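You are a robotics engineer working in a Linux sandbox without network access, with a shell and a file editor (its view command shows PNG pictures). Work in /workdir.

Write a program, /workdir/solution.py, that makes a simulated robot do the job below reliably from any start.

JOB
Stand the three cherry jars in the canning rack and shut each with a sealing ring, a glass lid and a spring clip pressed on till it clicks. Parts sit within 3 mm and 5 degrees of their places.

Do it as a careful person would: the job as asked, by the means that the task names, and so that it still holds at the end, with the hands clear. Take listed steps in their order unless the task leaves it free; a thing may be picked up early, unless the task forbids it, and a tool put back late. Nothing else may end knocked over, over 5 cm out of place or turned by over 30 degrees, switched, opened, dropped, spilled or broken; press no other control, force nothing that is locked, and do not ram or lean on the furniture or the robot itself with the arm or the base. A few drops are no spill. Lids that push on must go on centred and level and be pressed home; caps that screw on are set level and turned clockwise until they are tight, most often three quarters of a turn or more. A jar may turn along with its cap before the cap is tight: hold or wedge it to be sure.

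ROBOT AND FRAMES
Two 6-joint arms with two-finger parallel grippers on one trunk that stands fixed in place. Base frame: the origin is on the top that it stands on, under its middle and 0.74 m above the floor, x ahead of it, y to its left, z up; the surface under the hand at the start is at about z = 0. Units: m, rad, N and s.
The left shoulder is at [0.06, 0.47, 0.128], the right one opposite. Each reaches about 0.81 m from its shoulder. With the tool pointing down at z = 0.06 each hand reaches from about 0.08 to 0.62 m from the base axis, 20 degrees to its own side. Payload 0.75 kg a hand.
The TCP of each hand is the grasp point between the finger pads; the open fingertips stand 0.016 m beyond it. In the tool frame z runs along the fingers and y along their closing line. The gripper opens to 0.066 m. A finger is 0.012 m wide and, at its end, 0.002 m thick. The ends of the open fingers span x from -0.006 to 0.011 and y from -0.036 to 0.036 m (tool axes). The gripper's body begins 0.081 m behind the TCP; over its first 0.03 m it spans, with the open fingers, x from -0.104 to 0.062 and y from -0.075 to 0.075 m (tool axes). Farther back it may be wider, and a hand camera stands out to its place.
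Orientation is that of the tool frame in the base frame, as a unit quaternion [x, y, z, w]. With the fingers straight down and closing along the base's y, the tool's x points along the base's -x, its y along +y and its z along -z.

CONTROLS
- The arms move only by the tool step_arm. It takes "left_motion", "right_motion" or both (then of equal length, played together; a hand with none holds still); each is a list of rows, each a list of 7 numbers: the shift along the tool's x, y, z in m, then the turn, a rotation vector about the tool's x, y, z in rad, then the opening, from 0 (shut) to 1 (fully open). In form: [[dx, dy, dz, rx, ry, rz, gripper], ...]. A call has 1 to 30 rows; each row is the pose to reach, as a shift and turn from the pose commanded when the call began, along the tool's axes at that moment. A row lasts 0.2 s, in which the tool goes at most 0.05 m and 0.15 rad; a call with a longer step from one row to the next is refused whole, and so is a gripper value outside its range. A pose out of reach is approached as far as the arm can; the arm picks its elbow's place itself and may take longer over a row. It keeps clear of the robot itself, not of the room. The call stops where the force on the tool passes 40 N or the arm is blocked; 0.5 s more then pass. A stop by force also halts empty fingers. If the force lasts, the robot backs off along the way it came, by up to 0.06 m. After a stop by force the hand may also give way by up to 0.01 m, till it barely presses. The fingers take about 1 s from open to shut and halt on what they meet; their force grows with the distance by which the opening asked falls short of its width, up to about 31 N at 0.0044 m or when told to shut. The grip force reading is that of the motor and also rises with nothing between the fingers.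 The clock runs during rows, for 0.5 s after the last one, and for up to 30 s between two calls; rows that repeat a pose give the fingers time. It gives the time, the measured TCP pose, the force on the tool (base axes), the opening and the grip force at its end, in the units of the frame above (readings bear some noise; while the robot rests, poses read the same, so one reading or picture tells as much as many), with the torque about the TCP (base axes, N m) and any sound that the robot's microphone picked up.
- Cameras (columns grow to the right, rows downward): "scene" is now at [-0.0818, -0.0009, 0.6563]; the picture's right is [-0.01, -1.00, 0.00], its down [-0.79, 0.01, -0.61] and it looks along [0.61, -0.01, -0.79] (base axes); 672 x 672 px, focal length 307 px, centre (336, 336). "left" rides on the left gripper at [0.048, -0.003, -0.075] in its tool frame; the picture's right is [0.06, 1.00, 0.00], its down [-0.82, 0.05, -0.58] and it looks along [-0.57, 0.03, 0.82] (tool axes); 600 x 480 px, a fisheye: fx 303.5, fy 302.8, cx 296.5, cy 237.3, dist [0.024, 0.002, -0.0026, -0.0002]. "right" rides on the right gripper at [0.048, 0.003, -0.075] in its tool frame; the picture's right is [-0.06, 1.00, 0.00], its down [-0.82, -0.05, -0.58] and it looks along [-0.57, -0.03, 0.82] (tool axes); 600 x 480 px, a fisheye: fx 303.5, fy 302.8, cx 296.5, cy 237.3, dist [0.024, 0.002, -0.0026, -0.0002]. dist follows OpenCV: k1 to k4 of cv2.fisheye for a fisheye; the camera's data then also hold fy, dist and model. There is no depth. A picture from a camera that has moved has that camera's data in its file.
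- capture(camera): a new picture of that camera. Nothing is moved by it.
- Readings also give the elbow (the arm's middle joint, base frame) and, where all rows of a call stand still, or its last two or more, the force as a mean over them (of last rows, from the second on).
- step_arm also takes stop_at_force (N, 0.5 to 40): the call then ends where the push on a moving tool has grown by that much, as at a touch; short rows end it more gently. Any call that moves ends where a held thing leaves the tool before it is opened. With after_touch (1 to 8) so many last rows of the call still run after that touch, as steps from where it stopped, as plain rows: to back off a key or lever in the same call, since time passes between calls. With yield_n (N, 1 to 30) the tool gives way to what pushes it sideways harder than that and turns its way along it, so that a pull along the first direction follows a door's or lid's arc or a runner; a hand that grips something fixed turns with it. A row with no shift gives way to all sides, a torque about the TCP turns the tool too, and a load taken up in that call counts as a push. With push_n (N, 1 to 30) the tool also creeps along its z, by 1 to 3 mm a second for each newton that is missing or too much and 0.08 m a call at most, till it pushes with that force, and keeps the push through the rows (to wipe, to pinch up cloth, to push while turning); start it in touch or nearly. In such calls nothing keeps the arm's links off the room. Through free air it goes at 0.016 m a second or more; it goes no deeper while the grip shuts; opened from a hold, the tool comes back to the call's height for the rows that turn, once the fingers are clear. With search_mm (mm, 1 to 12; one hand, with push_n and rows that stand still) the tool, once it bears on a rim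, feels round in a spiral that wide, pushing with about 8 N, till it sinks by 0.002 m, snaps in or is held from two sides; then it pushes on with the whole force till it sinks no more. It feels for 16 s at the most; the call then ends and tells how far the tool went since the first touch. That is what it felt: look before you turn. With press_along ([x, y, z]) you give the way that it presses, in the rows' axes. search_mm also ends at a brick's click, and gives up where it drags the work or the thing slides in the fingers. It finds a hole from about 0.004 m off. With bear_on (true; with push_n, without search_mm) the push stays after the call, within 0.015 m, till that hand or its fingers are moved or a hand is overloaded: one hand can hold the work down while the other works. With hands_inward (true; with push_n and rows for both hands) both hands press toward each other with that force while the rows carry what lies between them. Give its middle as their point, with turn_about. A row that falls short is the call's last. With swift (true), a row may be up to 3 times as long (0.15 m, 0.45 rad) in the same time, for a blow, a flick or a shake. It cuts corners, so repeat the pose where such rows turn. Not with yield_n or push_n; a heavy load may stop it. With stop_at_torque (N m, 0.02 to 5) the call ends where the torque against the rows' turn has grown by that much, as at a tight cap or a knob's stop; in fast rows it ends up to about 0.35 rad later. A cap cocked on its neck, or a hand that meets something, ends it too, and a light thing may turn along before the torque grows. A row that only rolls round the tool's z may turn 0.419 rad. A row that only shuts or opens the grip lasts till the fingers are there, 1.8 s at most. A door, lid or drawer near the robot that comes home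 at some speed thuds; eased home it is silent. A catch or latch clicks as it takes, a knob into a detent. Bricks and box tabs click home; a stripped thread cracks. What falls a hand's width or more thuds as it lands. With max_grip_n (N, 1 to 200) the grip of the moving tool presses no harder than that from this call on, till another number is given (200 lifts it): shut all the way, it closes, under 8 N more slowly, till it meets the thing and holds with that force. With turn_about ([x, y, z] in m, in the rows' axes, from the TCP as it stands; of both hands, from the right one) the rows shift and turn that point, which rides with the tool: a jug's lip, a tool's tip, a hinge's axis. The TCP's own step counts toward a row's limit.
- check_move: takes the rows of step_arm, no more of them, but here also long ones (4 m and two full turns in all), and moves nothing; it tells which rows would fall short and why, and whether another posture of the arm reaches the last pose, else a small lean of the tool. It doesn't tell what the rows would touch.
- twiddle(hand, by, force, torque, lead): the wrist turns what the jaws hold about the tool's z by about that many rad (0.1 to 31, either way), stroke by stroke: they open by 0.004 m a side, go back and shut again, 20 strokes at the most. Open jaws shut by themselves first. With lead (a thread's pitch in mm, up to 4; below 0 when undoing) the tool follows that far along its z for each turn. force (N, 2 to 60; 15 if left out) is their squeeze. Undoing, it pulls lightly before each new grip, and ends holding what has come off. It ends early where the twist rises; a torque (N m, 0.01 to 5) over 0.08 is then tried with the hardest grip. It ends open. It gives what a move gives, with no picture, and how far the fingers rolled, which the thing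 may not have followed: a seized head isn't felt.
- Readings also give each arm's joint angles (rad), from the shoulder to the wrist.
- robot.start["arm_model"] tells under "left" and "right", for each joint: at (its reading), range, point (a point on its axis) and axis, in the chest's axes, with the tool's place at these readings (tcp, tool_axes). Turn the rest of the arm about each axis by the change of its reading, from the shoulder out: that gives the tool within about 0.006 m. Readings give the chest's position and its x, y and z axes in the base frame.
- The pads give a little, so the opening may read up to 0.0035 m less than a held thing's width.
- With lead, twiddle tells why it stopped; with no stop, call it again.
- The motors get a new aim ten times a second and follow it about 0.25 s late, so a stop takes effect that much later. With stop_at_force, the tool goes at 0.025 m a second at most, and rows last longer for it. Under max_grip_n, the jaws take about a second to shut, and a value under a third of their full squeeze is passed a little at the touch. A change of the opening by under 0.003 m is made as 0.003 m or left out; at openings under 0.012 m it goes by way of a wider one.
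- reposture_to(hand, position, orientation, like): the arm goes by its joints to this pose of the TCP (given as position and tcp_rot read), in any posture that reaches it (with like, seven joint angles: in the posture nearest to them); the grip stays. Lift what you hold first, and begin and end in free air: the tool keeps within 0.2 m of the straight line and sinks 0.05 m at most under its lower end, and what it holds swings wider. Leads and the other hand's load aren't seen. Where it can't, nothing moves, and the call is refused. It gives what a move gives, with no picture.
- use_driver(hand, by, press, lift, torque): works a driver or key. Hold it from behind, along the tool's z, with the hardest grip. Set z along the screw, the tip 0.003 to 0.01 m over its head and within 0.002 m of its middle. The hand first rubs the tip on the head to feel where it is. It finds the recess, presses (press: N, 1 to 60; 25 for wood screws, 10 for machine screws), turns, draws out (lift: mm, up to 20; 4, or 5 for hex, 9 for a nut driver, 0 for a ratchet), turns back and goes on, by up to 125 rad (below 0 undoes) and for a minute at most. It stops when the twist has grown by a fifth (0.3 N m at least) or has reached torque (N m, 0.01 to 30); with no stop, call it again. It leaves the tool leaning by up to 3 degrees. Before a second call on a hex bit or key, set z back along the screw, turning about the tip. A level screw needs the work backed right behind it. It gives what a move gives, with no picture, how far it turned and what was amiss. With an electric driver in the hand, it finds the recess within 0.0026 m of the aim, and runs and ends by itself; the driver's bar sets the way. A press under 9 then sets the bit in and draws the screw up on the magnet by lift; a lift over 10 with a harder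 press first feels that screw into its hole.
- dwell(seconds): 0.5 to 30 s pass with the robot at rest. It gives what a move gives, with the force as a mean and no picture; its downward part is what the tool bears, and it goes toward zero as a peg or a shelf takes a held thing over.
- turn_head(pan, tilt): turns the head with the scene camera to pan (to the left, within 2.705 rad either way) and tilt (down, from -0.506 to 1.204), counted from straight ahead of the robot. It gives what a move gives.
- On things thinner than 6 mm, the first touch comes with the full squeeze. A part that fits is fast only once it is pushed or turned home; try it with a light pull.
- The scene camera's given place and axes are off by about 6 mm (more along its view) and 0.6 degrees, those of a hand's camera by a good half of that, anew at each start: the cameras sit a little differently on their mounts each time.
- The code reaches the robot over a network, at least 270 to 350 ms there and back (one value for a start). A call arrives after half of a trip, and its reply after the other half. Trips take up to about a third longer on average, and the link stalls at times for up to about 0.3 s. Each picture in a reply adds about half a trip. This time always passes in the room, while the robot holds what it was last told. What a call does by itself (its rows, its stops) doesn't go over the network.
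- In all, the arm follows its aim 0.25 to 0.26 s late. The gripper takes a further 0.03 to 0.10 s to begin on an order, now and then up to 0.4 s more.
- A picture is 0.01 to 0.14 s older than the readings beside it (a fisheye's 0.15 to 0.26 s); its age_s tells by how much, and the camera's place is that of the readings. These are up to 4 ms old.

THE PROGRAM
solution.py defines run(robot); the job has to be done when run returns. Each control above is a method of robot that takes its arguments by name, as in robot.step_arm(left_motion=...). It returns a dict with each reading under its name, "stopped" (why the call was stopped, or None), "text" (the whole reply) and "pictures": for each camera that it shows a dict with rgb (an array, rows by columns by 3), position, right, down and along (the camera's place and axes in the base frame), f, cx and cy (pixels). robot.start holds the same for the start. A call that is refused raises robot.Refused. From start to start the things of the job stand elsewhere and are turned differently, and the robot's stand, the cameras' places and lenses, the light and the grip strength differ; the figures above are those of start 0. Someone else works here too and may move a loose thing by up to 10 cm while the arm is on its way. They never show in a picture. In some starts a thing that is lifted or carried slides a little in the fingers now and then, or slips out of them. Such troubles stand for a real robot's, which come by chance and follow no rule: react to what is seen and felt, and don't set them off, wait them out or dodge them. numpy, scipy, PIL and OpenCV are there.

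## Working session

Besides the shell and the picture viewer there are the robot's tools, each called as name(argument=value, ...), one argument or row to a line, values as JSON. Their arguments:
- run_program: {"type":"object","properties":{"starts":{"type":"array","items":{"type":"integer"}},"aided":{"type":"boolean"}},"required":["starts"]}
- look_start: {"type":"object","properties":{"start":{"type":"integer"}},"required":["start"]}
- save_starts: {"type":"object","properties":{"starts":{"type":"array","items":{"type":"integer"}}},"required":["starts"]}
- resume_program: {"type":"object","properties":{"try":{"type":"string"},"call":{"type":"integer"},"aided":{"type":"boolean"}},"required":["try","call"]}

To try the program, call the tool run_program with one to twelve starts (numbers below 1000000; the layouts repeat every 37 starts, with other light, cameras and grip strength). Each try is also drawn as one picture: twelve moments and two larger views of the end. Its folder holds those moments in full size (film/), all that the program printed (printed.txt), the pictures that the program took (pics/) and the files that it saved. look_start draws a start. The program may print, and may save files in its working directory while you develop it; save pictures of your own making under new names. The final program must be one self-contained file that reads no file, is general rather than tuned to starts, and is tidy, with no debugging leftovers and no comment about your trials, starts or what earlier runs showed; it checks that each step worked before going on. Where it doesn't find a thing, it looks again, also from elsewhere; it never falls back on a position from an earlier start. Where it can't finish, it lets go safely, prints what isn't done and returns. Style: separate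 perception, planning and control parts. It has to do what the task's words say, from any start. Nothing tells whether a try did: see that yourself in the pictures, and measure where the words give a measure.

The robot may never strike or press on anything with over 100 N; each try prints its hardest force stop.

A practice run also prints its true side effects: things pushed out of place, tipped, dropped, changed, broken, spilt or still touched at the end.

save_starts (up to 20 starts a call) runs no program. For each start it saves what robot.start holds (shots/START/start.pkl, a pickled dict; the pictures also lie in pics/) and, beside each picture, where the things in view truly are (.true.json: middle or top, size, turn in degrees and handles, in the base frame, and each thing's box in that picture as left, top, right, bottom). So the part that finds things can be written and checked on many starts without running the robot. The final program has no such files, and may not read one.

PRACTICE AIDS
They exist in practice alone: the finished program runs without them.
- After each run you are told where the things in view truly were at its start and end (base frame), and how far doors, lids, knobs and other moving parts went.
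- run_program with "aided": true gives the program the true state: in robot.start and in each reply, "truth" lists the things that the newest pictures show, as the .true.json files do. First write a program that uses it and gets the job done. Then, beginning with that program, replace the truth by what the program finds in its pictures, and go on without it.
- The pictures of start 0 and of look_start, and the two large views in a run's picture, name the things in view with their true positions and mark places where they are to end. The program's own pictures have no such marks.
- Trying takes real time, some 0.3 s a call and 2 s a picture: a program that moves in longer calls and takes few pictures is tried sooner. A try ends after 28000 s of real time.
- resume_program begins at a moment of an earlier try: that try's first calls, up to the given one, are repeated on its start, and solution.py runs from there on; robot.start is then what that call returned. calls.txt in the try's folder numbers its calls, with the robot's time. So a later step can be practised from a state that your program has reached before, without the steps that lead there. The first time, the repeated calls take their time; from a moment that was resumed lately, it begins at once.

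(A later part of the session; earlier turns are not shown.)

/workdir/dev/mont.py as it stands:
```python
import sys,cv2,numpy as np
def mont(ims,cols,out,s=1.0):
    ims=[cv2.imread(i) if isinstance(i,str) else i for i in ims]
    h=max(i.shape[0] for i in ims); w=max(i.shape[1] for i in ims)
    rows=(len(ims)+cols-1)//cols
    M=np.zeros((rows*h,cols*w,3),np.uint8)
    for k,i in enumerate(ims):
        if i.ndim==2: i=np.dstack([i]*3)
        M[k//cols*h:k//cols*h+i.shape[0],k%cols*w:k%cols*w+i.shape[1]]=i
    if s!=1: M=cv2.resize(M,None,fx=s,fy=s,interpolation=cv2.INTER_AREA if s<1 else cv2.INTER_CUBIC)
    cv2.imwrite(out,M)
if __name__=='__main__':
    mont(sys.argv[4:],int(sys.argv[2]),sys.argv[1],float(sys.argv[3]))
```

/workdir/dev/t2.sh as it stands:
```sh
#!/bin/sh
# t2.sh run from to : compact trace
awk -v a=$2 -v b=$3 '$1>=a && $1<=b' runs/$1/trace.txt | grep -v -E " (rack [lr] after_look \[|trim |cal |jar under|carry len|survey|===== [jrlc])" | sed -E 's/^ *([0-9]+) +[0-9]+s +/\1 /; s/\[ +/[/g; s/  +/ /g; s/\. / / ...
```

```bash
cd /workdir; cat dev/src/80_scout*
```

```text
# =====================================================================================
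# The job
# =====================================================================================

class Scout:
    """Learns the arms' errors and finds the things, and finds them again when they have moved."""

    TABLE = ((0.0, -0.68), (0.7, 0.68))
    SPOTS = ((0.22, 0.53), (0.44, 0.52), (0.5, 0.28), (0.44, 0.06), (0.18, 0.06), (0.09, 0.22), (0.26, 0.3))
    STAGGERS = (0.04, -0.04, 0.0, 0.08, -0.08)
    CALIBRATION_VIEWS = 7
    # Ways of looking at things.
    CLOSE_BY, FROM_ABOVE = {"distance": 0.17}, {"distance": 0.3, "slant": 0.0}
    BETWEEN_JARS = {"distance": 0.21, "slant": 0.0, "berth": 0.04, "apart": 0.35}
    LIKELY = {"jar": 0.15, "ring": 0.22, "lid": 0.22, "clip": 0.24}
    CERTAIN = {"jar": 0.25, "ring": 0.3, "lid": 0.28, "clip": 0.3}
    # How far off its seat a part may be measured: sideways, in height and in tilt.
    LIMITS = {"jar": (0.003, 0.003, rad(4)), "ring": (0.0015, 0.0013, rad(2.2)),
              "lid": (0.002, 0.002, rad(3.5)), "clip": (0.0022, 0.005, rad(8))}

    def __init__(self, cell):
        self.cell, self.world = cell, cell.world
        self.fruitless = Counter()

    def explore(self):
        """Learn the arms' errors at the rack, then look over the whole table for the parts."""
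        for _ in range(3):
            self.take_overview()
            if self.calibrate():
                break
        else:
            raise Trouble("the hand cameras don't make out the rack")
        views, plans = self.survey(self.table_spots(0.0))
        self.measure_furniture(views)
        found = {kind: self.candidates(kind, views, plans, 3, []) for kind in SEATS}
        found["jar"] = distinct(found["jar"] + [Thing("jar", jar.frame, jar.score / 2) for jar in self.world.loose])
        self.world.loose = [thing for things in found.values() for thing in things[:3]]
        self.cell.unexplored = []

    def take_overview(self):
        """Find the furniture and the jars roughly."""
        view = self.cell.overview()
        for name in ("rack", "ring board", "clip board", "pot", "leaflet"):
            found = find(name, [view], [Plan(*self.TABLE, 0.004)], 1)
            if found and found[0].score > 0.25:
                self.world.furniture[name] = found[0].frame
        if "rack" not in self.world.furniture:
            raise Trouble("the rack is not to be seen")
        self.world.loose = [jar for jar in find("jar", [view], [Plan(*self.TABLE, 0.002)], 3)[:3]
                            if jar.score > self.LIKELY["jar"]]
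        self.cell.unexplored = [Box(pose(), (1.0, 1.0, 0.03 if len(self.world.loose) == 3 else JAR_HEIGHT))]

    def calibrate(self):
        """Look at the rack's holes from many postures; tells whether one model fits all the views."""
        calibration = Calibration(self.cell.models, self.world.rack)
        for side in SIDES:
            arm, used = self.cell.free_arm(side), 0
            lens = View(self.cell.link.start["pictures"][side], pose())
            postures = rack_viewpoints(self.cell.planner(arm), calibration.rack[:3, 3], 60)
            for _ in range(2 * self.CALIBRATION_VIEWS):
                gains = [calibration.gain(side, q, lens) - travel(arm.q, q) for q in postures]
                self.cell.go(arm, postures.pop(np.argmax(gains)))
                view = arm.look()
                match = match_holes(view, calibration.rack, *((0.04, 0.125, 0.09) if used < 2 else (0.02, 0.05, 0.03)))
                if match is not None:
                    used += 1
                    if calibration.add(side, arm.q, view, *match[:2]) > 1.0:
                        return False
                    self.world.furniture["rack"] = calibration.rack
                if used == self.CALIBRATION_VIEWS:
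                    break
            else:
                return False
        return True

    def table_spots(self, stagger):
        """Points that cover the table, each with the arm that is to look at it."""
        return [(side, np.array([x + stagger, sign * (y + stagger), 0.0]))
                for side, sign in (("right", -1), ("left", 1)) for x, y in self.SPOTS]

    def survey(self, spots, wishes=FROM_ABOVE):
        """Views of those spots that can be looked at, and the plans that they cover."""
        views, plans = [], []
        for side, spot in spots:
            with suppress(Trouble):
                self.cell.open_hand(self.cell.arms[side])
                views.append(self.cell.look_at(self.cell.free_arm(side), spot, **wishes))
                plans.append(Plan.around(spot, 0.17, 0.0015))
        if not views:
            raise Trouble("the hands can't look round")
        return views, plans

    def measure_furniture(self, views):
        """Make the places of the furniture exact, with a look of their own for the tall things."""
        furniture = self.world.furniture
        for name in sorted(furniture.keys() - {"rack"}):
            centre = furniture[name][:3, 3]
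            good = best_views(views, centre, 4)
            if name in ("pot", "leaflet"):
                front = centre - (POT_RADIUS * X if name == "pot" else 0.0)
                good = [self.cell.look_at(self.cell.free_arm(self.cell.nearest_side(front)), front, 0.33, along=X)]
            found = place(place(Thing(name, furniture[name]), good, 0.012, 8), good, 0.002) if good else None
            if found and found.score > 0.2:
                furniture[name] = found.frame

    def candidates(self, kind, views, plans, count, known):
        """Likely things of a kind in the views, other than those known; best first."""
        taken = [thing.position for thing in known if thing.kind == kind or kind == "lid"]
        if kind == "lid":
            taken += list(apply(self.world.rack, CUPS))
        else:
            taken += [self.world.part(kind, cup).position
                      for cup, stack in enumerate(self.world.stacks) if kind in stack]
        return [thing for thing in find(kind, views, plans, count + len(taken)) if thing.score > self.LIKELY[kind]
                and all(norm((thing.position - other)[:2]) > 0.025 for other in taken)]

    def fallen(self, kind, views, plan, without=None):
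        """Likely things of a kind that lie anyhow on a plan, other than those known; best first."""
        barred = self.cell.fixtures + [shape for name in self.world.furniture.keys() & {"pot", "leaflet"}
                                       for shape in furniture_shapes(name, self.world.furniture[name])]
        barred += [Drum(pose(middle(thing)), 0.015, -0.015, 0.015)
                   for thing in self.world.things(without) if thing.kind == kind]
        return [thing for thing in find_fallen(kind, views, plan, self.world, without)
                if thing.score > 0.75 * self.LIKELY[kind]
                and (middle(thing)[2] < 0.07 or self.world.on_rack(thing.position))
                and min(shape.distance(middle(thing)) for shape in barred) > 0.008]

    def inspect(self, thing, side):
        """Measure a loose thing from close by; returns the views, or None if it is not there."""
        arm, views, wishes = self.cell.free_arm(side), [], self.CLOSE_BY
        if thing in self.world.lodged():
            wishes = self.BETWEEN_JARS
            self.cell.open_hand(arm)
        for _ in range(3):
            views.append(self.cell.look_at(arm, middle(thing), seen=views, **wishes))
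            if len(views) > 1 + thing.guessed:
                found = self.measure(thing, views)
                if found.score > self.CERTAIN[thing.kind]:
                    thing.frame, thing.score, thing.guessed = found.frame, found.score, False
                    return views
        return None

    def measure(self, thing, views):
        """The thing as the views show it, at or near the place where it is taken to be."""
        align_views(views, self.world.rack)
        kind, options = thing.kind, [self.fitted(thing, views)]
        if thing.guessed or options[0].score < 1.3 * self.CERTAIN[kind]:
            plan = Plan.around(middle(thing), 0.04, 0.001)
            others = [other for other in self.world.loose if other is not thing]
            guesses = [Thing(kind, self.world.seat(kind, cup) @ spin) for cup in self.world.seats_near(thing, 0.04)
                       for spin in about_z(9 if kind == "clip" else 1)]
            guesses += self.fallen(kind, views, plan, thing)[:1]
            guesses += self.candidates(kind, views, [plan] * len(views), 1, others)[:1]
            if thing in self.world.lodged():
                guesses += find_lodged(kind, views, plan, self.world, thing)[:1]
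            options = options[thing.guessed:] + [self.fitted(guess, views) for guess in guesses]
        return max(options, key=by_score, default=Thing(kind, thing.frame))

    def fitted(self, thing, views):
        """A thing put where it fits the views best, and scored."""
        cup = self.world.cup_under(thing)
        state = "gone" if cup is None else ring_state(self.world.part("ring", cup), views)
        if state != "gone":
            # The ring shows more plainly than the glass over it, so the lid is known by veiling the ring.
            return Thing("lid", self.world.seat("lid", cup), 0.5 * (state == "veiled"))
        views = self.prepared(thing, views)
        rough = self.adjusted(place(thing, views, 0.002, 9), views)
        return max(self.adjusted(place(rough, views, 0.001, 7), views), rough, key=by_score)

    def prepared(self, thing, views):
        """The views without what would mislead about a thing that lies among the jars."""
        lodged = thing.kind != "jar" and self.world.on_plate(middle(thing))
        return [plate_only(view, self.world, thing.kind) if lodged else view for view in views]

    def adjusted(self, thing, views):
        """What a fit of round lines gets wrong, put right: a ring's tab, and a lid that sinks into its jar."""
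        if thing.kind == "ring":
            return with_tab(thing, views)
        cup = self.world.cup_under(Thing(thing.kind, shifted(thing.frame, 0.015 * Z)), 0.015)
        if cup is None:
            return thing
        rim = apply(thing.frame, LID_RADIUS * spokes(12) + LID_PLUG * Z)
        sunk = self.world.seat("lid", cup)[2, 3] + LID_PLUG - rim[:, 2].min()
        frame = shifted(thing.frame, max(sunk, 0.0) * Z)
        return Thing("lid", frame, rating(look_of(thing), frame, views))

    def confirm(self, arm, thing, views):
        """Take a last look at a thing that the hand is poised over."""
        views = views + [self.cell.look(arm, thing.position)]
        cup = self.world.cup_under(thing)
        if cup is not None:
            # Taking the lid a little high keeps the fingertips off its ring.
            thing.frame = shifted(self.world.seat("lid", cup), 0.002 * Z)
            return
        align_views(views, self.world.rack)
        views = self.prepared(thing, views)
        seen = self.adjusted(place(thing, views, 0.001), views)
        score, share = likeness(look_of(seen), seen.frame, views[-1])
        if share > 0.3 and score < 0.4 * thing.score:
            raise Trouble("it has moved")
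        thing.frame = seen.frame

    def sits(self, arm, thing, cup):
        """Look whether a part that was just let go sits as it should."""
        views = [self.cell.look(arm, thing.position)]
        if thing.kind in ("jar", "lid"):
            thing.frame = self.world.seat(thing.kind, cup)
        for _ in range(2):
            views.append(self.cell.look_at(arm, middle(thing), 0.17, views, slant=0.6))
            seen = self.measure(thing, views)
            if seen.score > self.LIKELY[thing.kind]:
                thing.frame = seen.frame
                off = inv(self.world.seat(thing.kind, cup)) @ seen.frame
                errors = norm(off[:2, 3]), abs(off[2, 3]), angle_between(off[:3, 2], Z)
                if np.less(errors, self.LIMITS[thing.kind]).all():
                    return thing.kind != "lid" or ring_state(self.world.part("ring", cup), views) == "veiled"
        return False

    def check_top(self, cup, views):
        """Make sure that the ring or lid on top in a cup is still there; if not, it is missing from now on."""
        ring, kind = self.world.part("ring", cup), list(self.world.stacks[cup])[-1]
        if kind == "lid":
            there = ring_state(ring, views) == "veiled"
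        else:
            seen = place(ring, views, 0.001, 3)
            score = max(likeness(LOOKS["ring"], seen.frame, view)[0] for view in views)
            there = score > self.LIKELY["ring"] and norm((seen.position - ring.position)[:2]) < 0.003
        if not there:
            self.world.missing = self.world.unstack(cup)
            raise Trouble(f"the {kind} under it is no longer in its place")

    def search(self, kind):
        """Find a thing that is missing, and count it among the loose ones."""
        try:
            for thing in self.hints(kind) if self.fruitless[kind] < len(self.STAGGERS) else []:
                thing.guessed = True
                self.world.loose.append(thing)
                with suppress(Trouble):
                    if self.inspect(thing, self.cell.nearest_side(thing.position)):
                        return thing
                self.world.loose.remove(thing)
        finally:
            self.world.missing = None
        self.fruitless[kind] += 1
        raise Trouble(f"no {kind} is to be found")

    def hints(self, kind):
        """Guesses at a missing thing: on a seat under its last place, round that, among the jars, then anywhere."""
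        last = self.world.missing
        if last is not None:
            yield from (Thing(kind, self.world.seat(kind, cup)) for cup in self.world.seats_near(last, 0.06))
            side, foot = self.cell.nearest_side(last.position), last.position * (1, 1, 0)
            views, plans = self.survey([(side, foot + 0.05 * step) for step in spokes(3)])
            align_views(views, self.world.rack)
            yield from distinct(self.candidates(kind, views, plans, 2, self.world.loose)
                                + self.fallen(kind, views, Plan.around(foot, 0.14, 0.005)))[:3]
        if kind != "jar":
            gaps = apply(self.world.rack, 0.055 * heading(HANDLES) + CUP_TOP * Z)
            views, _ = self.survey([(self.cell.nearest_side(gap), gap) for gap in gaps], self.BETWEEN_JARS)
            align_views(views, self.world.rack)
            found = find_lodged(kind, views, Plan.around(self.world.rack[:3, 3], 0.1, 0.005), self.world)
            yield from [thing for thing in found if thing.score > self.LIKELY[kind]][:2]
        views, plans = self.survey(self.table_spots(self.STAGGERS[self.fruitless[kind]]))
        found = self.candidates(kind, views, plans, 2, self.world.loose)
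        for view, plan in zip(views, plans):
            found += self.fallen(kind, best_views(views, np.r_[plan.xy.mean((0, 1)), 0.0], 3) or [view], plan)
        yield from distinct(found)[:4]

    def find_rack(self, arm):
        """Look at the rack from above, wherever within a hand's width it has gone."""
        views = []
        for _ in range(2):
            views.append(self.cell.look_at(arm, self.world.rack[:3, 3], 0.3, views))
            if views[-1].rack is not None:
                return
            for guess in find("rack", views[-1:], [Plan.around(self.world.rack[:3, 3], 0.14, 0.002)], 1)[:1]:
                swing = wrap(bearing(guess.frame[:, 0]) - bearing(self.world.rack[:, 0]), 2 * np.pi / 3)
                rack = locate_rack(views[-1], flat_pose(*guess.position, bearing(self.world.rack[:, 0]) + swing))
                if rack is not None:
                    self.world.furniture["rack"] = rack
                    return
        raise Trouble("the rack is not to be found")
```

```bash
cd /workdir; cat dev/src/90_job*; cat dev/src/45_fallen*
```

```text
class Job:
    """Puts the parts in their places one by one, and checks each."""

    MOST_TRIES = 15
    LIFT = 0.025
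    # The heights above its seat at which a part is centred on the way down; at the last it is let go.
    STOPS = {"jar": (0.026, 0.0), "ring": (0.009, 0.0045), "lid": (0.014, 0.003), "clip": (0.032, 0.012, 0.0025)}
    PRESSES = (14, 20, 25, 29, 32, 35)

    def __init__(self, robot):
        self.cell = Workcell(robot)
        self.world = self.cell.world
        self.scout = Scout(self.cell)
        self.current = None

    @property
    def clicked(self):
        return "snap" in self.cell.link.heard

    def do(self):
        """Go on till no step is left that is worth another try."""
        self.cell.link.take_over()
        self.scout.explore()
        tries = Counter()
        while True:
            steps = self.open_steps()
            name = next((name for name in steps if tries[name] < self.MOST_TRIES), None)
            if name is None:
                return
            tries[name] += 1
            try:
                self.let_go()
                if self.world.missing is None:
                    steps[name]()
                else:
                    self.recover(self.world.missing.kind)
            except MISHAPS as trouble:
                print(f"{name}: {trouble}")

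    def open_steps(self):
        """What can be worked on next, by name: fallen parts, jars, rings, lids, then clips, the far ones first."""
        steps = {f"{thing.kind} among the jars": partial(self.dislodge, thing) for thing in self.world.lodged()}
        for height, kind in enumerate(SEATS):
            shoulder = self.cell.arms["left" if kind in ("jar", "clip") else "right"].nominal.shoulder
            for cup in np.argsort(-norm(apply(self.world.rack, CUPS) - shoulder, axis=1)):
                if len(self.world.stacks[cup]) == height:
                    steps[f"{kind} for cup {cup + 1}"] = partial(self.advance, kind, cup)
        return steps

    def advance(self, kind, cup):
        """Bring a part one move nearer to being fast in its place."""
        if all(thing.kind != kind for thing in self.world.loose):
            self.recover(kind)
            return
        if self.current not in self.world.loose or self.current.kind != kind:
            self.current = self.choose(kind)
        self.bring(self.current, cup)

    def dislodge(self, thing):
        """Take a fallen part off the rack, but before it the topmost of the things that are in its way."""
        top = max([thing] + [other for other in self.world.loose if self.world.on_rack(middle(other), 0.0)],
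                  key=lambda other: middle(other)[2])
        if top in self.world.lodged():
            cup = plan_room(self.cell.models, self.world, self.cell.fixtures, top)
            if cup is not None:
                top = self.world.unstack(cup)
                self.world.loose.append(top)
        self.bring(top, None)

    def bring(self, thing, cup):
        """Make one move with a thing towards its seat in a cup or, with no cup, towards the table."""
        move, views = self.prepare(thing, cup)
        arm = self.cell.free_arm(move.side)
        self.pick(arm, thing, move, views)
        if move.final and cup is not None:
            self.seat(arm, cup, move)
        else:
            self.set_down(arm, move.goal)

    def recover(self, kind):
        """Find a missing part; one that has fallen squarely on to a seat may stay there."""
        self.current = thing = self.scout.search(kind)
        for cup in self.world.seats_near(thing, 0.004):
            self.accept(self.cell.free_arm(self.cell.nearest_side(thing.position)), thing, cup)

    def choose(self, kind):
        """The loose thing of a kind to go on with: one that is on the rack, else the easiest to pick up."""
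        def price(thing):
            picks = Handling(self.cell.models, self.cell.obstacles(thing), kind).picks(thing)
            return min(least(picks), 9.0) - thing.score - 5 * self.world.on_rack(thing.position)

        return min((thing for thing in self.world.loose if thing.kind == kind), key=price)

    def plan(self, thing, cup):
        """The next move with a thing; where nothing else will do, the fingers may graze what is round it."""
        handlings = [Handling(self.cell.models, self.cell.obstacles(thing), thing.kind, graze) for graze in GRAZES]
        if cup is None:
            goals = handlings[0].clearings(thing)
        else:
            goals = plan_seatings(self.cell.models, self.world, self.cell.fixtures, thing.kind, cup, thing)
        moves = (handling.plan(thing, goals) for handling in handlings)
        return next((move for move in moves if move.side is not None), Move())

    def prepare(self, thing, cup):
        """Measure a thing and plan its next move."""
        views = self.scout.inspect(thing, self.plan(thing, cup).side or self.cell.nearest_side(thing.position))
        if views is None:
            self.world.loose.remove(thing)
            self.world.missing = thing
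            raise Trouble("it is not where it was seen")
        move = self.plan(thing, cup)
        if move.side is None:
            self.current = None
            raise Trouble("there is no way to move it")
        return move, views

    def pick(self, arm, thing, move, views):
        """Grip a thing as the move has it, and lift it."""
        grasp, spin = move.grasp, inv(thing.frame) @ move.source
        planned, entry = move.source @ grasp.tool, move.source[:3, :3] @ grasp.entry
        thing.failed += (planned[:3, :3],)
        arm.grip(grasp.opening)
        self.cell.go(arm, arm.model.joints(shifted(planned, entry + APPROACH * Z)))
        self.scout.confirm(arm, thing, views)
        thing.frame = thing.frame @ spin
        goal, up = thing.frame @ grasp.tool, unit(entry)
        arm.settle(shifted(goal, entry), TIP)
        if arm.lower(goal, TIP, up=up) > 0.003:
            arm.shift(entry)
            raise Trouble("the fingers don't get down round it")
        hold = inv(arm.tool) @ thing.frame
        arm.grip(0.0, grasp.force)
        if abs(arm.width - grasp.width) > min(0.003, 0.6 * grasp.width):
            arm.grip(grasp.opening)
            arm.shift(entry)
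            raise Trouble("the fingers did not close on it as they should")
        self.world.loose.remove(thing)
        arm.take(Load(thing, grasp, centred(hold, grasp), arm.width))
        arm.shift(self.LIFT * unit(up + Z))
        self.check_hold(arm)
        thing.failed = ()

    def check_hold(self, arm, views=()):
        """Make sure that the thing is still held, and see how it sits in the fingers now."""
        load = arm.load
        if not arm.holding:
            raise Trouble("it has slipped out of the fingers")
        if views:
            seen = place_held(Thing(load.thing.kind, arm.tool @ load.hold), views, arm.tool)
            if seen.score > self.scout.LIKELY[seen.kind]:
                load.hold = inv(arm.tool) @ seen.frame

    def carry(self, arm, goal, height):
        """Bring the held thing above a goal, keeping to the pose that it is to have there."""
        self.cell.go(arm, arm.model.joints(shifted(goal, height * Z) @ inv(arm.load.hold)))

    def set_down(self, arm, goal):
        """Lay the held thing on the table."""
        kind = arm.load.thing.kind
        self.carry(arm, goal, HEADROOM[kind])
        self.check_hold(arm, [self.cell.look(arm, goal[:3, 3])])
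        tool, point = goal @ inv(arm.load.hold), arm.load.hold[:3, 3]
        arm.settle(shifted(tool, 0.012 * Z), point, 0.003)
        arm.lower(tool, point, 0.002)
        self.release(arm)

    def release(self, arm):
        """Open the fingers and lift them clear; the thing counts as loose there, or as missing if it had gone."""
        load = arm.load
        load.thing.frame = arm.tool @ load.hold
        if arm.holding:
            self.world.loose.append(load.thing)
        else:
            self.world.missing = load.thing
        arm.take(None)
        arm.grip(load.grasp.opening)
        closing = arm.tool[:3, 1]
        arm.shift(HEADROOM[load.thing.kind] * unit(Z - closing[2] * closing))
        if self.world.missing is load.thing:
            raise Trouble("it has fallen")

    def seat(self, arm, cup, move):
        """Put the held part on its seat."""
        thing, kind = arm.load.thing, arm.load.thing.kind
        spin = flat_pose(0, 0, 0, bearing((inv(self.world.seat(kind, cup)) @ move.goal)[:, 0]))
        for _ in range(3):
            self.carry(arm, self.world.seat(kind, cup) @ spin, HEADROOM[kind])
            self.cell.link.heard.clear()
            if self.aim(arm, cup) and self.insert(arm, self.world.seat(kind, cup) @ spin):
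                self.release(arm)
                self.accept(arm, thing, cup)
                return
        raise Trouble("it does not go down on to its seat")

    def aim(self, arm, cup):
        """Above a seat, see where rack and held part are; tells whether the seat is still below."""
        kind, helper = arm.load.thing.kind, self.cell.other(arm)
        seat = self.world.seat(kind, cup)[:3, 3]
        views = []
        if kind != "ring":
            held = apply(arm.tool @ arm.load.hold, HULLS[kind].mean(0))
            views.append(self.cell.look_at(helper, held - 0.01 * Z, 0.19, slant=0.85, along=arm.tool[:3, 1]))
            arm.hide(views[0], [np.sign((views[0].eye - held) @ arm.tool[:3, 1])])
        views.append(self.cell.look(arm, seat))
        if kind == "ring":
            jar = place_under_ring(self.world.part("jar", cup), views[0])
            if jar.score > self.scout.CERTAIN["jar"]:
                self.world.stacks[cup]["jar"] = inv(self.world.rack) @ jar.frame
                views[0].rack = self.world.rack
        if all(view.rack is None for view in views):
            self.scout.find_rack(helper)
        align_views(views, self.world.rack)
        self.check_hold(arm, views)
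        self.cell.park(helper)
        if norm(self.world.seat(kind, cup)[:3, 3] - seat) > 0.006:
            return False
        if kind in ("lid", "clip"):
            self.scout.check_top(cup, views)
        return True

    def insert(self, arm, goal):
        """Lower the held part on to a goal; if it does not get there, lift it again and say so."""
        kind, hold = arm.load.thing.kind, arm.load.hold
        tool, point = goal @ inv(hold), hold[:3, 3]
        arm.settle(shifted(tool, self.STOPS[kind][0] * Z), point)
        for height in self.STOPS[kind][1:]:
            left = arm.lower(shifted(tool, height * Z), point, 0.0025 if kind in ("jar", "lid") else 0.001)
            self.check_hold(arm)
            if left > 0.004:
                arm.shift((HEADROOM[kind] - height - left) * Z)
                return False
        if kind == "ring":
            arm.trim(tool, point, 0.0004)
        elif kind != "clip":
            arm.rest()
        return True

    def press(self, part, forces):
        """Press on a part with shut fingers, harder and harder till it clicks; returns how much too high it stays."""
        side, tool = plan_press(self.cell.models, self.cell.obstacles(), part)
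        arm, before = self.cell.free_arm(side), self.world.rack
        arm.grip(0.0, 10)
        self.cell.go(arm, arm.model.joints(shifted(tool, 0.03 * Z)))
        self.cell.look(arm, part.position)
        tool = self.world.rack @ inv(before) @ tool
        try:
            arm.settle(shifted(tool, 0.009 * Z), TIP)
            arm.lower(shifted(tool, -0.003 * Z), TIP)
            for force in forces:
                if not self.clicked:
                    arm.press(force)
        except Trouble as trouble:
            print(f"While pressing on the {part.kind}: {trouble}")
        excess = arm.miss(tool, TIP)[2]
        arm.shift(0.03 * Z)
        return excess

    def accept(self, arm, thing, cup):
        """Count a part as being in its place if it is seen to sit there and stands the test of a press."""
        if not self.scout.sits(arm, thing, cup):
            raise Trouble("it does not sit as it should")
        if thing.kind == "lid" and abs(self.press(thing, (8,))) > 0.003:
            raise Trouble("it does not lie flat on its ring")
        if thing.kind == "clip":
            self.press(thing, self.PRESSES)
            if not self.clicked:
                raise Trouble("it has not clicked")
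        self.world.loose.remove(thing)
        self.world.stacks[cup][thing.kind] = inv(self.world.rack) @ thing.frame

    def let_go(self):
        """Set down what is still held, and lift the hands clear."""
        for arm in self.cell.arms.values():
            if arm.load is not None and arm.holding:
                self.set_aside(arm)
            if arm.load is not None:
                self.release(arm)
            if self.cell.planner(arm).clearance(arm.q)[0] < 0.01:
                with suppress(Trouble):
                    arm.shift(0.04 * Z)

    def set_aside(self, arm):
        """Lay the held thing on a free spot or, failing that, back where it was."""
        load = arm.load
        handling = Handling(self.cell.models, self.cell.obstacles(), load.thing.kind)
        for rest in RESTS[load.thing.kind][::-1 if load.thing.kind == "clip" else 1]:
            stages = handling.stages(rest)
            away = norm(stages[:, :2, 3] - arm.tool[:2, 3], axis=1)
            releases = handling.releases(stages, away, rest.tilts)
            for _, goal in handling.landings([(arm.side, load.grasp)], *releases).values():
                with suppress(Trouble):
                    self.set_down(arm, goal)
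                if arm.load is None or not arm.holding:
                    return
        self.set_down(arm, load.thing.frame)

    def undone(self):
        return [f"{kind} for cup {cup + 1}"
                for cup, stack in enumerate(self.world.stacks) for kind in SEATS if kind not in stack]


def run(robot):
    job = Job(robot)
    for step in (job.do, job.let_go, job.cell.withdraw):
        try:
            step()
        except MISHAPS as trouble:
            print(f"Gave up: {trouble}")
    undone = job.undone()
    print("Not done: " + "; ".join(undone) if undone else "All three jars are in the rack and shut.")


# A thing that has fallen can lie anyhow, so its pose is bred from random guesses.

class Ground:
    """The distance to the table and to the known things on it, over a plan."""

    STEP = 0.005

    def __init__(self, world, plan, without):
        self.world, self.low = world, np.r_[plan.low - 0.06, -0.02]
        lines = map(np.arange, self.low, np.r_[plan.xy[-1, -1] + 0.06, 0.2], [self.STEP] * 3)
        points = np.stack(np.meshgrid(*lines, indexing="ij"), -1)
        centre, reach = points.mean((0, 1, 2)), norm(points[-1, -1, -1] - self.low) / 2
        self.distances = points[..., 2]
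        for shape in world.shapes(without):
            if shape.distance(centre) < reach:
                self.distances = np.minimum(self.distances, shape.distance(points))
        for hollow in world.hollows():
            self.distances = np.maximum(self.distances, -hollow.distance(points))

    def gaps(self, kind, frames):
        """How far a thing at each of these poses floats (or, below zero, sinks in)."""
        cells = (spread_out(frames, np.r_[HULLS[kind], [HULLS[kind].mean(0)]]) - self.low) / self.STEP
        return ndimage.map_coordinates(self.distances, np.moveaxis(cells, -1, 0), order=1, mode="nearest").min(-1)

    def doubt(self, kind, frames):
        """A price for floating, for sinking in, and for standing on end where no jars can prop a thing up."""
        hull = HULLS[kind] - HULLS[kind].mean(0)
        stature, usual = (-(axes[:, 2, :3] @ hull.T).min(1) for axes in (frames, np.array(LIES[kind])))
        return (0.15 * ramp(np.abs(self.gaps(kind, frames)), 0.002, 0.014)
                + 0.1 * ramp(stature - usual.max(), 0.004, 0.014) * ~self.world.on_plate(frames[:, :3, 3]))


def resemblance(look, frames, view, blur):
    """A quick and tolerant measure of how well a view shows a thing at each of many poses."""
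    marks, frames = look.marks[np.linspace(0, len(look.marks) - 1, 40).astype(int)], as_marked(look, frames, view.eye)
    sigma = max(1.0, blur * view.focal[0] / np.median(norm(frames[:, :3, 3] - view.eye, axis=1)))
    field = cv2.GaussianBlur(field_of(view, look.lines), (0, 0), sigma) * sigma
    field /= np.maximum(1.0, norm(field, axis=2, keepdims=True))
    pixels, ahead = (view.project(spread_out(frames, marks[:, 0] + step * marks[:, 1])) for step in (0.0, 0.001))
    along = unit(ahead - pixels)
    agreements = -agreement(sample(field, pixels), along)
    scores = agreements.mean(1) * (variety(agreements, along) if view.cluttered else 1.0)
    if look.paint:
        paint = cv2.GaussianBlur(field_of(view, look.paint), (0, 0), sigma / 2)
        scores += look.painted * sample(paint, view.project(spread_out(frames, look.inside))).mean(1)
    return scores


def random_poses(kind, plan, height, count, ground, random):
    """Poses in which a thing touches the ground: half of them turned anyhow, half as it tends to lie."""
    lies = np.array(LIES[kind])[random.integers(len(LIES[kind]), size=count // 2)]
    axes = np.r_[turn(2, random.uniform(0, 2 * np.pi, len(lies))) @ lies,
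                 Rotation.from_quat(random.normal(size=(len(lies), 4))).as_matrix()]
    places = random.uniform(np.r_[plan.low, 0.0], np.r_[plan.xy[-1, -1], height], (len(axes), 3))
    frames = pose(places - axes @ HULLS[kind].mean(0), axes)
    for _ in range(4):
        frames[:, 2, 3] -= ground.gaps(kind, frames)
    return frames


def fittest(frames, scores, centre, count):
    """The best poses, but only some from each neighbourhood and only two that are alike."""
    order, taken, chosen = np.argsort(-scores)[:40 * count], Counter(), []
    cells = np.rint(spread_out(frames[order], centre[None])[:, 0] / 0.025)
    for k, cell, axis in zip(order, map(tuple, cells), map(tuple, np.rint(2 * frames[order, :3, 2]))):
        if taken[cell] < count / 8 and taken[cell, axis] < 2 + count / 60 and len(chosen) < count:
            taken.update([cell, (cell, axis)])
            chosen.append(k)
    return frames[chosen]


def unexplained(view, known):
    """A view in which lines and colours count for little where known things account for them."""
    view, marked = copy.copy(view), np.zeros(view.clear.shape, np.float32)
    for thing in known:
        marks = look_of(thing).marks
        dashes = apply(thing.frame, marks[:, None, 0] + marks[:, None, 1] * [[-0.003], [0.003]])
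        if norm(thing.position - view.eye) < 0.6:
            cv2.polylines(marked, np.rint(view.project(dashes)).astype(np.int32), False, 1.0, 3)
    weight = 1 - 0.8 * marked[..., None]
    view.fields = {feature: field_of(view, feature) * weight for feature in (edges, orange_edges)}
    return view


def plate_only(view, world, kind):
    """A view for a part that lies on the rack's plate, without its holes, its handles and the jars."""
    view, plate = copy.copy(view), np.zeros_like(view.clear)
    view.fields, view.cluttered = {}, False
    rim = view.project(apply(world.rack, (RACK_RADIUS - 0.004) * spokes(24) + PLATE_TOP * Z))
    view.clear = view.clear * cv2.fillPoly(plate, [np.rint(rim).astype(np.int32)], 1.0)
    bodies = [hole + 0.002 * spokes(6) for hole in HOLES]
    bodies += [(np.array(ends)[:, None] + 0.002 * spokes(4)).reshape(-1, 3)
               for angle in HANDLES for ends in itertools.pairwise(HANDLE_LINE @ turn(2, angle).T)]
    for cup, stack in zip(CUPS, world.stacks):
        bodies += [apply(frame, HULLS[kind]) for kind, frame in stack.items()]
        bodies += [cup + drum_points(CUP_RADIUS, 0.0, CUP_TOP - PLATE_TOP)] if stack else []
    for body in bodies:
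        view.hide(apply(world.rack, body))
    if kind == "lid":
        # Against the bare steel, glass is told by its green.
        red = tints(cv2.GaussianBlur(view.rgb, (0, 0), 0.8))[0]
        green = np.float32(ramp(np.median(np.r_[red[view.clear > 0], 0.0]) - red, 0.02, 0.1))
        view.fields = {LOOKS["lid"].paint: 2 * green * view.clear,
                       edges: edges(np.dstack([view.rgb, 60 * green])) * view.clear[..., None]}
    return view


def breed(kind, views, ground, frames, first_blur):
    """The things that guessed poses lead to as they are varied and culled on ever sharper views; best first."""
    look, centre, random = WHOLE_LOOKS[kind], HULLS[kind].mean(0), np.random.default_rng(0)

    def merit(poses, blur):
        return np.concatenate([
            np.mean([resemblance(look, part, view, blur) for view in views], 0) - ground.doubt(kind, part)
            for part in np.array_split(poses, len(poses) // 20000 + 1)])

    frames = fittest(frames, merit(frames, first_blur), centre, 300)
    for blur, count in np.geomspace((first_blur, 240), (0.0012, 40), 8):
        steps = random.normal(size=(30, len(frames), 6)) * (1, 1, 1, 45, 45, 45) * blur
        steps *= random.lognormal(-0.4, 0.8, (30, len(frames), 1))
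        steps[0] = 0.0
        steps = steps.reshape(-1, 6)
        moves = pose(centre) @ pose(steps[:, :3], Rotation.from_rotvec(steps[:, 3:]).as_matrix()) @ pose(-centre)
        brood = frames @ moves.reshape(30, -1, 4, 4)
        scores = merit(brood.reshape(-1, 4, 4), blur).reshape(30, -1)
        frames = fittest(brood[scores.argmax(0), np.arange(len(frames))], scores.max(0), centre, int(count))
    found = []
    for frame in frames:
        thing = best_fit(Thing(kind, frame), look, views, np.array([0.003] * 3 + [0.15] * 3), frame @ pose(centre), 1)
        thing.score -= ground.doubt(kind, thing.frame[None])[0]
        if kind == "ring" and thing.frame[2, 2] < 0:
            thing.frame = thing.frame @ pose(RING_HEIGHT * Z, turn(0, np.pi))
        found.append(thing)
    return distinct(found)


def find_fallen(kind, views, plan, world, without=None):
    """Things of a kind that lie anyhow on a plan, among or upon the known things; best first."""
    ground = Ground(world, plan, without)
    known = world.things(without) + [Thing(*item) for item in world.furniture.items()]
    frames = random_poses(kind, plan, 0.13, 60000, ground, np.random.default_rng(len(views)))
    return breed(kind, [unexplained(view, known) for view in views], ground, frames, 0.004)


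def find_lodged(kind, views, plan, world, without=None):
    """Things of a kind that lie anyhow down on the rack's plate, within a plan; best first."""
    ground = Ground(world, plan, without)
    frames = random_poses(kind, plan, 0.04, 300000, ground, np.random.default_rng(len(views)))
    places = spread_out(frames, HULLS[kind].mean(0)[None])[:, 0]
    frames = frames[world.on_plate(places) & (ground.doubt(kind, frames) < 0.02)]
    views = [plate_only(view, world, kind) for view in views]
    return breed(kind, views, ground, frames, 0.002) if len(frames) else []
```

```bash
cd /workdir; sh dev/t2.sh 045_start113 430 720 | head -120; tail -30 runs/045_start113/printed.txt
```

```text
432 inspect lid l 2 0.58 at [142 -21 10] tilt 3 err [0.1 -0.1 -0.4] T(tilt 0 z [0 19])
432 move left g0 final cost 0.00 lean 3/0
439 lower [-0.9 0.5 -0.2]
440 shut w 54.6
441 picked w 54.6 hold [-0.9 0 -0.2]
447 held 0.38 shift [-0.1 0.2 -1.4] rot [1 -0.3 0.4] at [396 94 122] tilt 1 err [-0.2 1 0.7] T(tilt 1 z [111 131])
451 lower [0 1 -1.8]
459 SEATED lid 0.47 off [0 -0 0] at [398 93 96] tilt 0 err [-0 -0 -0.3] T(tilt 0 z [86 105])
460 shut w 0.0
466 lower [1.5 -1.2 3.8]
467 press 8 tip [399.1 92.1 105.5] [0.5, -1.2, 7.6]
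468 PRESSED lid 0.7 False
475 inspect lid r 2 0.35 at [489 -176 19] tilt 11 err [0.6 0.4 8.9] T(tilt 0 z [0 19])
475 move right g16 stage [140 0] cost 6.12 lean 38/62
481 lower [-0.5 -0.9 -1.3]
482 shut w 55.2
483 picked w 55.2 hold [1.3 0 -0.5]
487 held 0.26 shift [-0.6 -0.2 -0.7] rot [-0.5 -5.4 -0.6] at [132 2 52] tilt 17 err [6.9 -4.8 -2.3] T(tilt 96 z [15 92])
489 lower [-0.7 -1.2 -0.4]
502 inspect lid l None 0.35 at [131 3 27] tilt 12 err [6.6 -5.8 -0.9] T(tilt 90 z [-10 66])
502 TROUBLE it is not where it was seen
502 SEARCH lid [139.3 -1.2 25.1]
521 lodged? lid ['s4', 's19', 's20'] | 0.00 at [346 46 37] tilt 39 err [-51.8 -46.9 -58 | 0.00 at [338 83 36] tilt 32 err [-59.7 -9.7 -59
521 inspect lid l None 0.22 at [344 56 20] tilt 14 err [-54.1 -37.2 -75.6] T(tilt 0 z [86 105])
530 lodged? lid ['s8', 's12', 's18'] | 0.00 at [250 101 39] tilt 11 err [-58.6 -51.7 -57
530 inspect lid l None 0.19 at [227 95 45] tilt 45 err [-81.4 -57.8 -50.6] T(tilt 0 z [86 105])
539 lodged? lid ['s1', 's1', 's17'] | 0.00 at [249 115 36] tilt 37 err [-59.1 -37.7 -59 | 0.00 at [249 84 38] tilt 35 err [-59.3 -69.1 -57
539 inspect lid l None 0.17 at [265 102 23] tilt 7 err [-43.2 -50.9 -73.3] T(tilt 0 z [86 105])
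548 lodged? lid ['s30', 's33', 's38'] | 0.00 at [333 118 37] tilt 35 err [24.5 -35.2 -58 | 0.00 at [340 70 38] tilt 45 err [-57.7 -23.2 -58
603 inspect lid l None 0.29 at [642 30 4] tilt 19 err [244 -62.5 -91.7] T(tilt 0 z [86 105])
612 lodged? lid ['s8', 's11', 's28'] | 0.00 at [249 89 38] tilt 28 err [-59.9 -63.4 -57
612 inspect lid l None 0.25 at [235 107 9] tilt 16 err [-73.8 -45.9 -87.1] T(tilt 0 z [86 105])
612 TROUBLE no lid is to be found
612 SEARCH lid None
621 lodged? lid ['s30', 's33', 's38'] | 0.00 at [331 119 38] tilt 37 err [22.2 -33.8 -58 | 0.00 at [344 71 38] tilt 36 err [-53.9 -22.3 -57
675 inspect lid l None 0.22 at [308 336 24] tilt 10 err [-0.6 184 -72.4] T(tilt 0 z [86 105])
684 inspect lid l None 0.18 at [139 1 14] tilt 7 err [14 -7.4 -14.2] T(tilt 90 z [-10 66])
684 TROUBLE no lid is to be found
684 SEARCH lid None
693 lodged? lid ['s31', 's33', 's38'] | 0.00 at [332 119 38] tilt 41 err [22.8 -34 -57 | 0.00 at [327 -2 36] tilt 10 err [-70.7 -94.8 -59
ring for cup 3: injected drop at [-67.  19.]
ring for cup 3: it has fallen
ring among the jars: the left arm was stopped: stopped in row 6 (left hand): the held thing left the tool; the commanded pose is now the measured one
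ring for cup 3: it has fallen
lid for cup 2: it is not where it was seen
lid for cup 2: no lid is to be found
lid for cup 2: no lid is to be found
lid for cup 2: no lid is to be found
lid for cup 2: no lid is to be found
lid for cup 2: no lid is to be found
lid for cup 2: no lid is to be found
lid for cup 2: no lid is to be found
lid for cup 2: no lid is to be found
lid for cup 2: no lid is to be found
lid for cup 2: no lid is to be found
lid for cup 2: no lid is to be found
lid for cup 2: no lid is to be found
lid for cup 2: no lid is to be found
clip for cup 1: injected drop at [12.  5.]
clip for cup 1: it has fallen
clip among the jars: the fingers did not close on it as they should
clip among the jars: there is no way to move it
Not done: lid for cup 2; clip for cup 2
```

```bash
cd /workdir; cat dev/pv.py; cat dev/lib2.py | head -120; grep -n "lid" runs/045_start113/trace.txt | grep -E "inspect|move|survey" | head -20 | cut -c1-220
```

```text
# pv.py run from to cols scale [x y z half] : pictures of a harness run
exec(open('/workdir/dev/lib2.py').read())
R=Run(sys.argv[1]);ims=[]
N=[n for n in R.views if int(sys.argv[2])<=n<=int(sys.argv[3])] if ',' not in sys.argv[2] else [min(R.views,key=lambda n:abs(n-int(k))) for k in sys.argv[2].split(',')]
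for n in N:
    v=R.view(n);lab='%d %s %s'%(n,R.views[n]['side'][0],R.views[n]['tag'][-1])
    if len(sys.argv)>6: ims.append(crop(v,np.array(sys.argv[6:9],float)/1e3,int(sys.argv[9]),float(sys.argv[5]),label=lab))
    else:
        im=cv2.resize(bgr(v)[:400],None,fx=float(sys.argv[5]),fy=float(sys.argv[5]),interpolation=cv2.INTER_AREA);cv2.putText(im,lab,(3,14),0,.5,(0,255,255));ims.append(im)
mont(ims,int(sys.argv[4]),'/workdir/v/a.png')
import sys,pickle,glob,json
sys.path.insert(0,'/workdir/dev')
exec(''.join(open(f).read() for f in sorted(glob.glob('/workdir/dev/src/*.py'))))
from mont import mont
np.set_printoptions(precision=1,suppress=True,linewidth=200)
deg=np.degrees;sys._cls=globals()
KIND={'open cherry jar':'jar','sealing ring':'ring','glass lid':'lid','spring clip':'clip'}
CENTRE={'clip':-.0065*Z,'lid':.0095*Z,'jar':.0425*Z,'ring':.0045*X+.0015*Z}
def mm(v): return (np.asarray(v)*1e3).round(1)
def folder(run): return sorted(glob.glob(f'/workdir/runs/{run}*'))[0] if not run.startswith('/') else run
class Run:
    def __init__(s,run):
        s.dir=folder(run);d=pickle.load(open(s.dir+'/log.pkl','rb'));s.log={e[0]:e for e in d['log']};s.views={v['n']:v for v in d['views']};s.files=dict(zip(s.views,sorted([f for f in glob.glob(s.dir+'/pics/*.png') if '/000_' not in f],key=lambda f:int(f.split('/')[-1].split('_')[0]))[-len(s.views):]))
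    def job(s,k=-1): return pickle.load(open(sorted(glob.glob(s.dir+'/ck_*'),key=lambda f:int(f.split('_')[-1][:-4]))[k],'rb'))[1]
    def view(s,n):
        v=s.views[n];w=View.__new__(View);vars(w).update(v['view']);w.rgb=cv2.imread(s.files[n])[...,::-1].astype(np.float32)
        w.cluttered=True;w.fields={};w.clear=np.ones(w.rgb.shape[:2],np.float32);w.rack=v.get('seen_rack');w.n=n
        if w.tool is not None: hide_hand(w,v['width'])
        return w
def hide_hand(view,width):
    fingers = np.r_[finger_points(width), [(-0.06, y, -0.06) for y in (-0.08, 0.08)]]
    for side in (-1, 1): view.hide(apply(view.tool, fingers[fingers[:, 1] * side >= 0]))
    view.clear[view.clear.shape[0] * 5 // 6:] = 0.0
def bgr(v): return np.ascontiguousarray(np.clip(v.rgb,0,255).astype(np.uint8)[...,::-1])
def crop(v,p,half=100,s=2,draw=None,gain=1,label=None):
    c=v.project(np.array(p)); M=np.array([[s,0,-s*(c[0]-half)],[0,s,-s*(c[1]-half)]])
    im=cv2.warpAffine(np.clip(bgr(v)*float(gain),0,255).astype(np.uint8),M,(int(2*half*s),int(2*half*s)),flags=cv2.INTER_CUBIC)
    for pts,col in (draw or []):
        px=v.project(pts).reshape(-1,2)@M[:,:2].T+M[:,2]
        for x in px:
            if np.all(np.abs(x)<5000): cv2.circle(im,tuple(np.rint(x*8).astype(int).tolist()),6,col,-1,cv2.LINE_AA,3)
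    if label: cv2.putText(im,label,(2,12),0,.45,(0,255,255))
    return im
def marks(th,w,col=(255,0,255)): return (shown_marks(look_of(th),th.frame,w)[0],col)
def calls(R,a,b,side):
    arm=R.job().cell.arms[side];arm.heard=[];last=None
    for n in range(a,b+1):
        if n not in R.log: continue
        _,k,kw,rep=R.log[n];arm.read(rep);rows=kw.get(side+'_motion')
        print(n,k[:4],rows and len(rows),'tip',mm(apply(arm.tool,TIP)),'dq',mm(arm.q-last) if last is not None else arm.q.round(2).tolist(),'F',rep[side+'_wrist_force'],'w',mm(arm.width),rows and mm(rows[-1][:3]));last=arm.q
def truth_thing(R,n,kind,near,yaw=0.):
    v=R.views[n];C=[t for t in v['truth'] if KIND.get(t['name'])==kind];t=min(C,key=lambda t:norm(near-np.array(t['centre'])))
    rk=[t for w in R.views.values() for t in w['truth'] if t['name']=='canning rack' and w['n']<=n][-1]
    g=((v.get('seen_rack') if v.get('seen_rack') is not None else v['rack'])[:3,3]-rk['centre'])*[1,1,0]
    Rm=turn(2,yaw);return Thing(kind,pose(np.array(t['centre'])+g-Rm@CENTRE[kind],Rm)),t
171: 388  844s inspect lid r 2 0.53 at [ 394. -262.   18.] tilt 1 err [0.4 0.6 0.1] T(tilt 0 z [ 8. 27.])
193: 432  944s inspect lid l 2 0.58 at [142. -21.  10.] tilt 3 err [ 0.1 -0.1 -0.4] T(tilt 0 z [ 0. 19.])
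215: 475 1040s inspect lid r 2 0.35 at [ 489. -176.   19.] tilt 11 err [0.6 0.4 8.9] T(tilt 0 z [ 0. 19.])
226: 502 1119s inspect lid l None 0.35 at [131.   3.  27.] tilt 12 err [ 6.6 -5.8 -0.9] T(tilt 90 z [-10.  66.])
234: 521 1158s inspect lid l None 0.22 at [344.  56.  20.] tilt 14 err [-54.1 -37.2 -75.6] T(tilt 0 z [ 86. 105.])
239: 530 1191s inspect lid l None 0.19 at [227.  95.  45.] tilt 45 err [-81.4 -57.8 -50.6] T(tilt 0 z [ 86. 105.])
244: 539 1222s inspect lid l None 0.17 at [265. 102.  23.] tilt 7 err [-43.2 -50.9 -73.3] T(tilt 0 z [ 86. 105.])
253: 603 1395s inspect lid l None 0.29 at [642.  30.   4.] tilt 19 err [244.  -62.5 -91.7] T(tilt 0 z [ 86. 105.])
258: 612 1418s inspect lid l None 0.25 at [235. 107.   9.] tilt 16 err [-73.8 -45.9 -87.1] T(tilt 0 z [ 86. 105.])
270: 675 1582s inspect lid l None 0.22 at [308. 336.  24.] tilt 10 err [ -0.6 184.  -72.4] T(tilt 0 z [ 86. 105.])
271: 684 1606s inspect lid l None 0.18 at [139.   1.  14.] tilt 7 err [ 14.   -7.4 -14.2] T(tilt 90 z [-10.  66.])
286: 747 1766s inspect lid l None 0.22 at [352. 197.  16.] tilt 20 err [ 43.6  44.  -80.2] T(tilt 0 z [ 86. 105.])
287: 756 1801s inspect lid l None 0.18 at [561.   4.  59.] tilt 18 err [163.5 -89.5 -37. ] T(tilt 0 z [ 86. 105.])
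298: 819 1959s inspect lid l None 0.18 at [323. 298.  14.] tilt 11 err [ 14.5 145.3 -81.7] T(tilt 0 z [ 86. 105.])
299: 828 1982s inspect lid l None 0.17 at [552. 168.  45.] tilt 23 err [154.2  74.9 -51.3] T(tilt 0 z [ 86. 105.])
468:1130 2728s inspect lid l 2 0.50 at [309. 152.  95.] tilt 0 err [ 0.6 -0.4 -0.9] T(tilt 0 z [ 86. 105.])
599:1393 3331s inspect lid l 2 0.53 at [221. 280.  10.] tilt 3 err [-0.   0.3  0.5] T(tilt 0 z [ 0. 19.])
```

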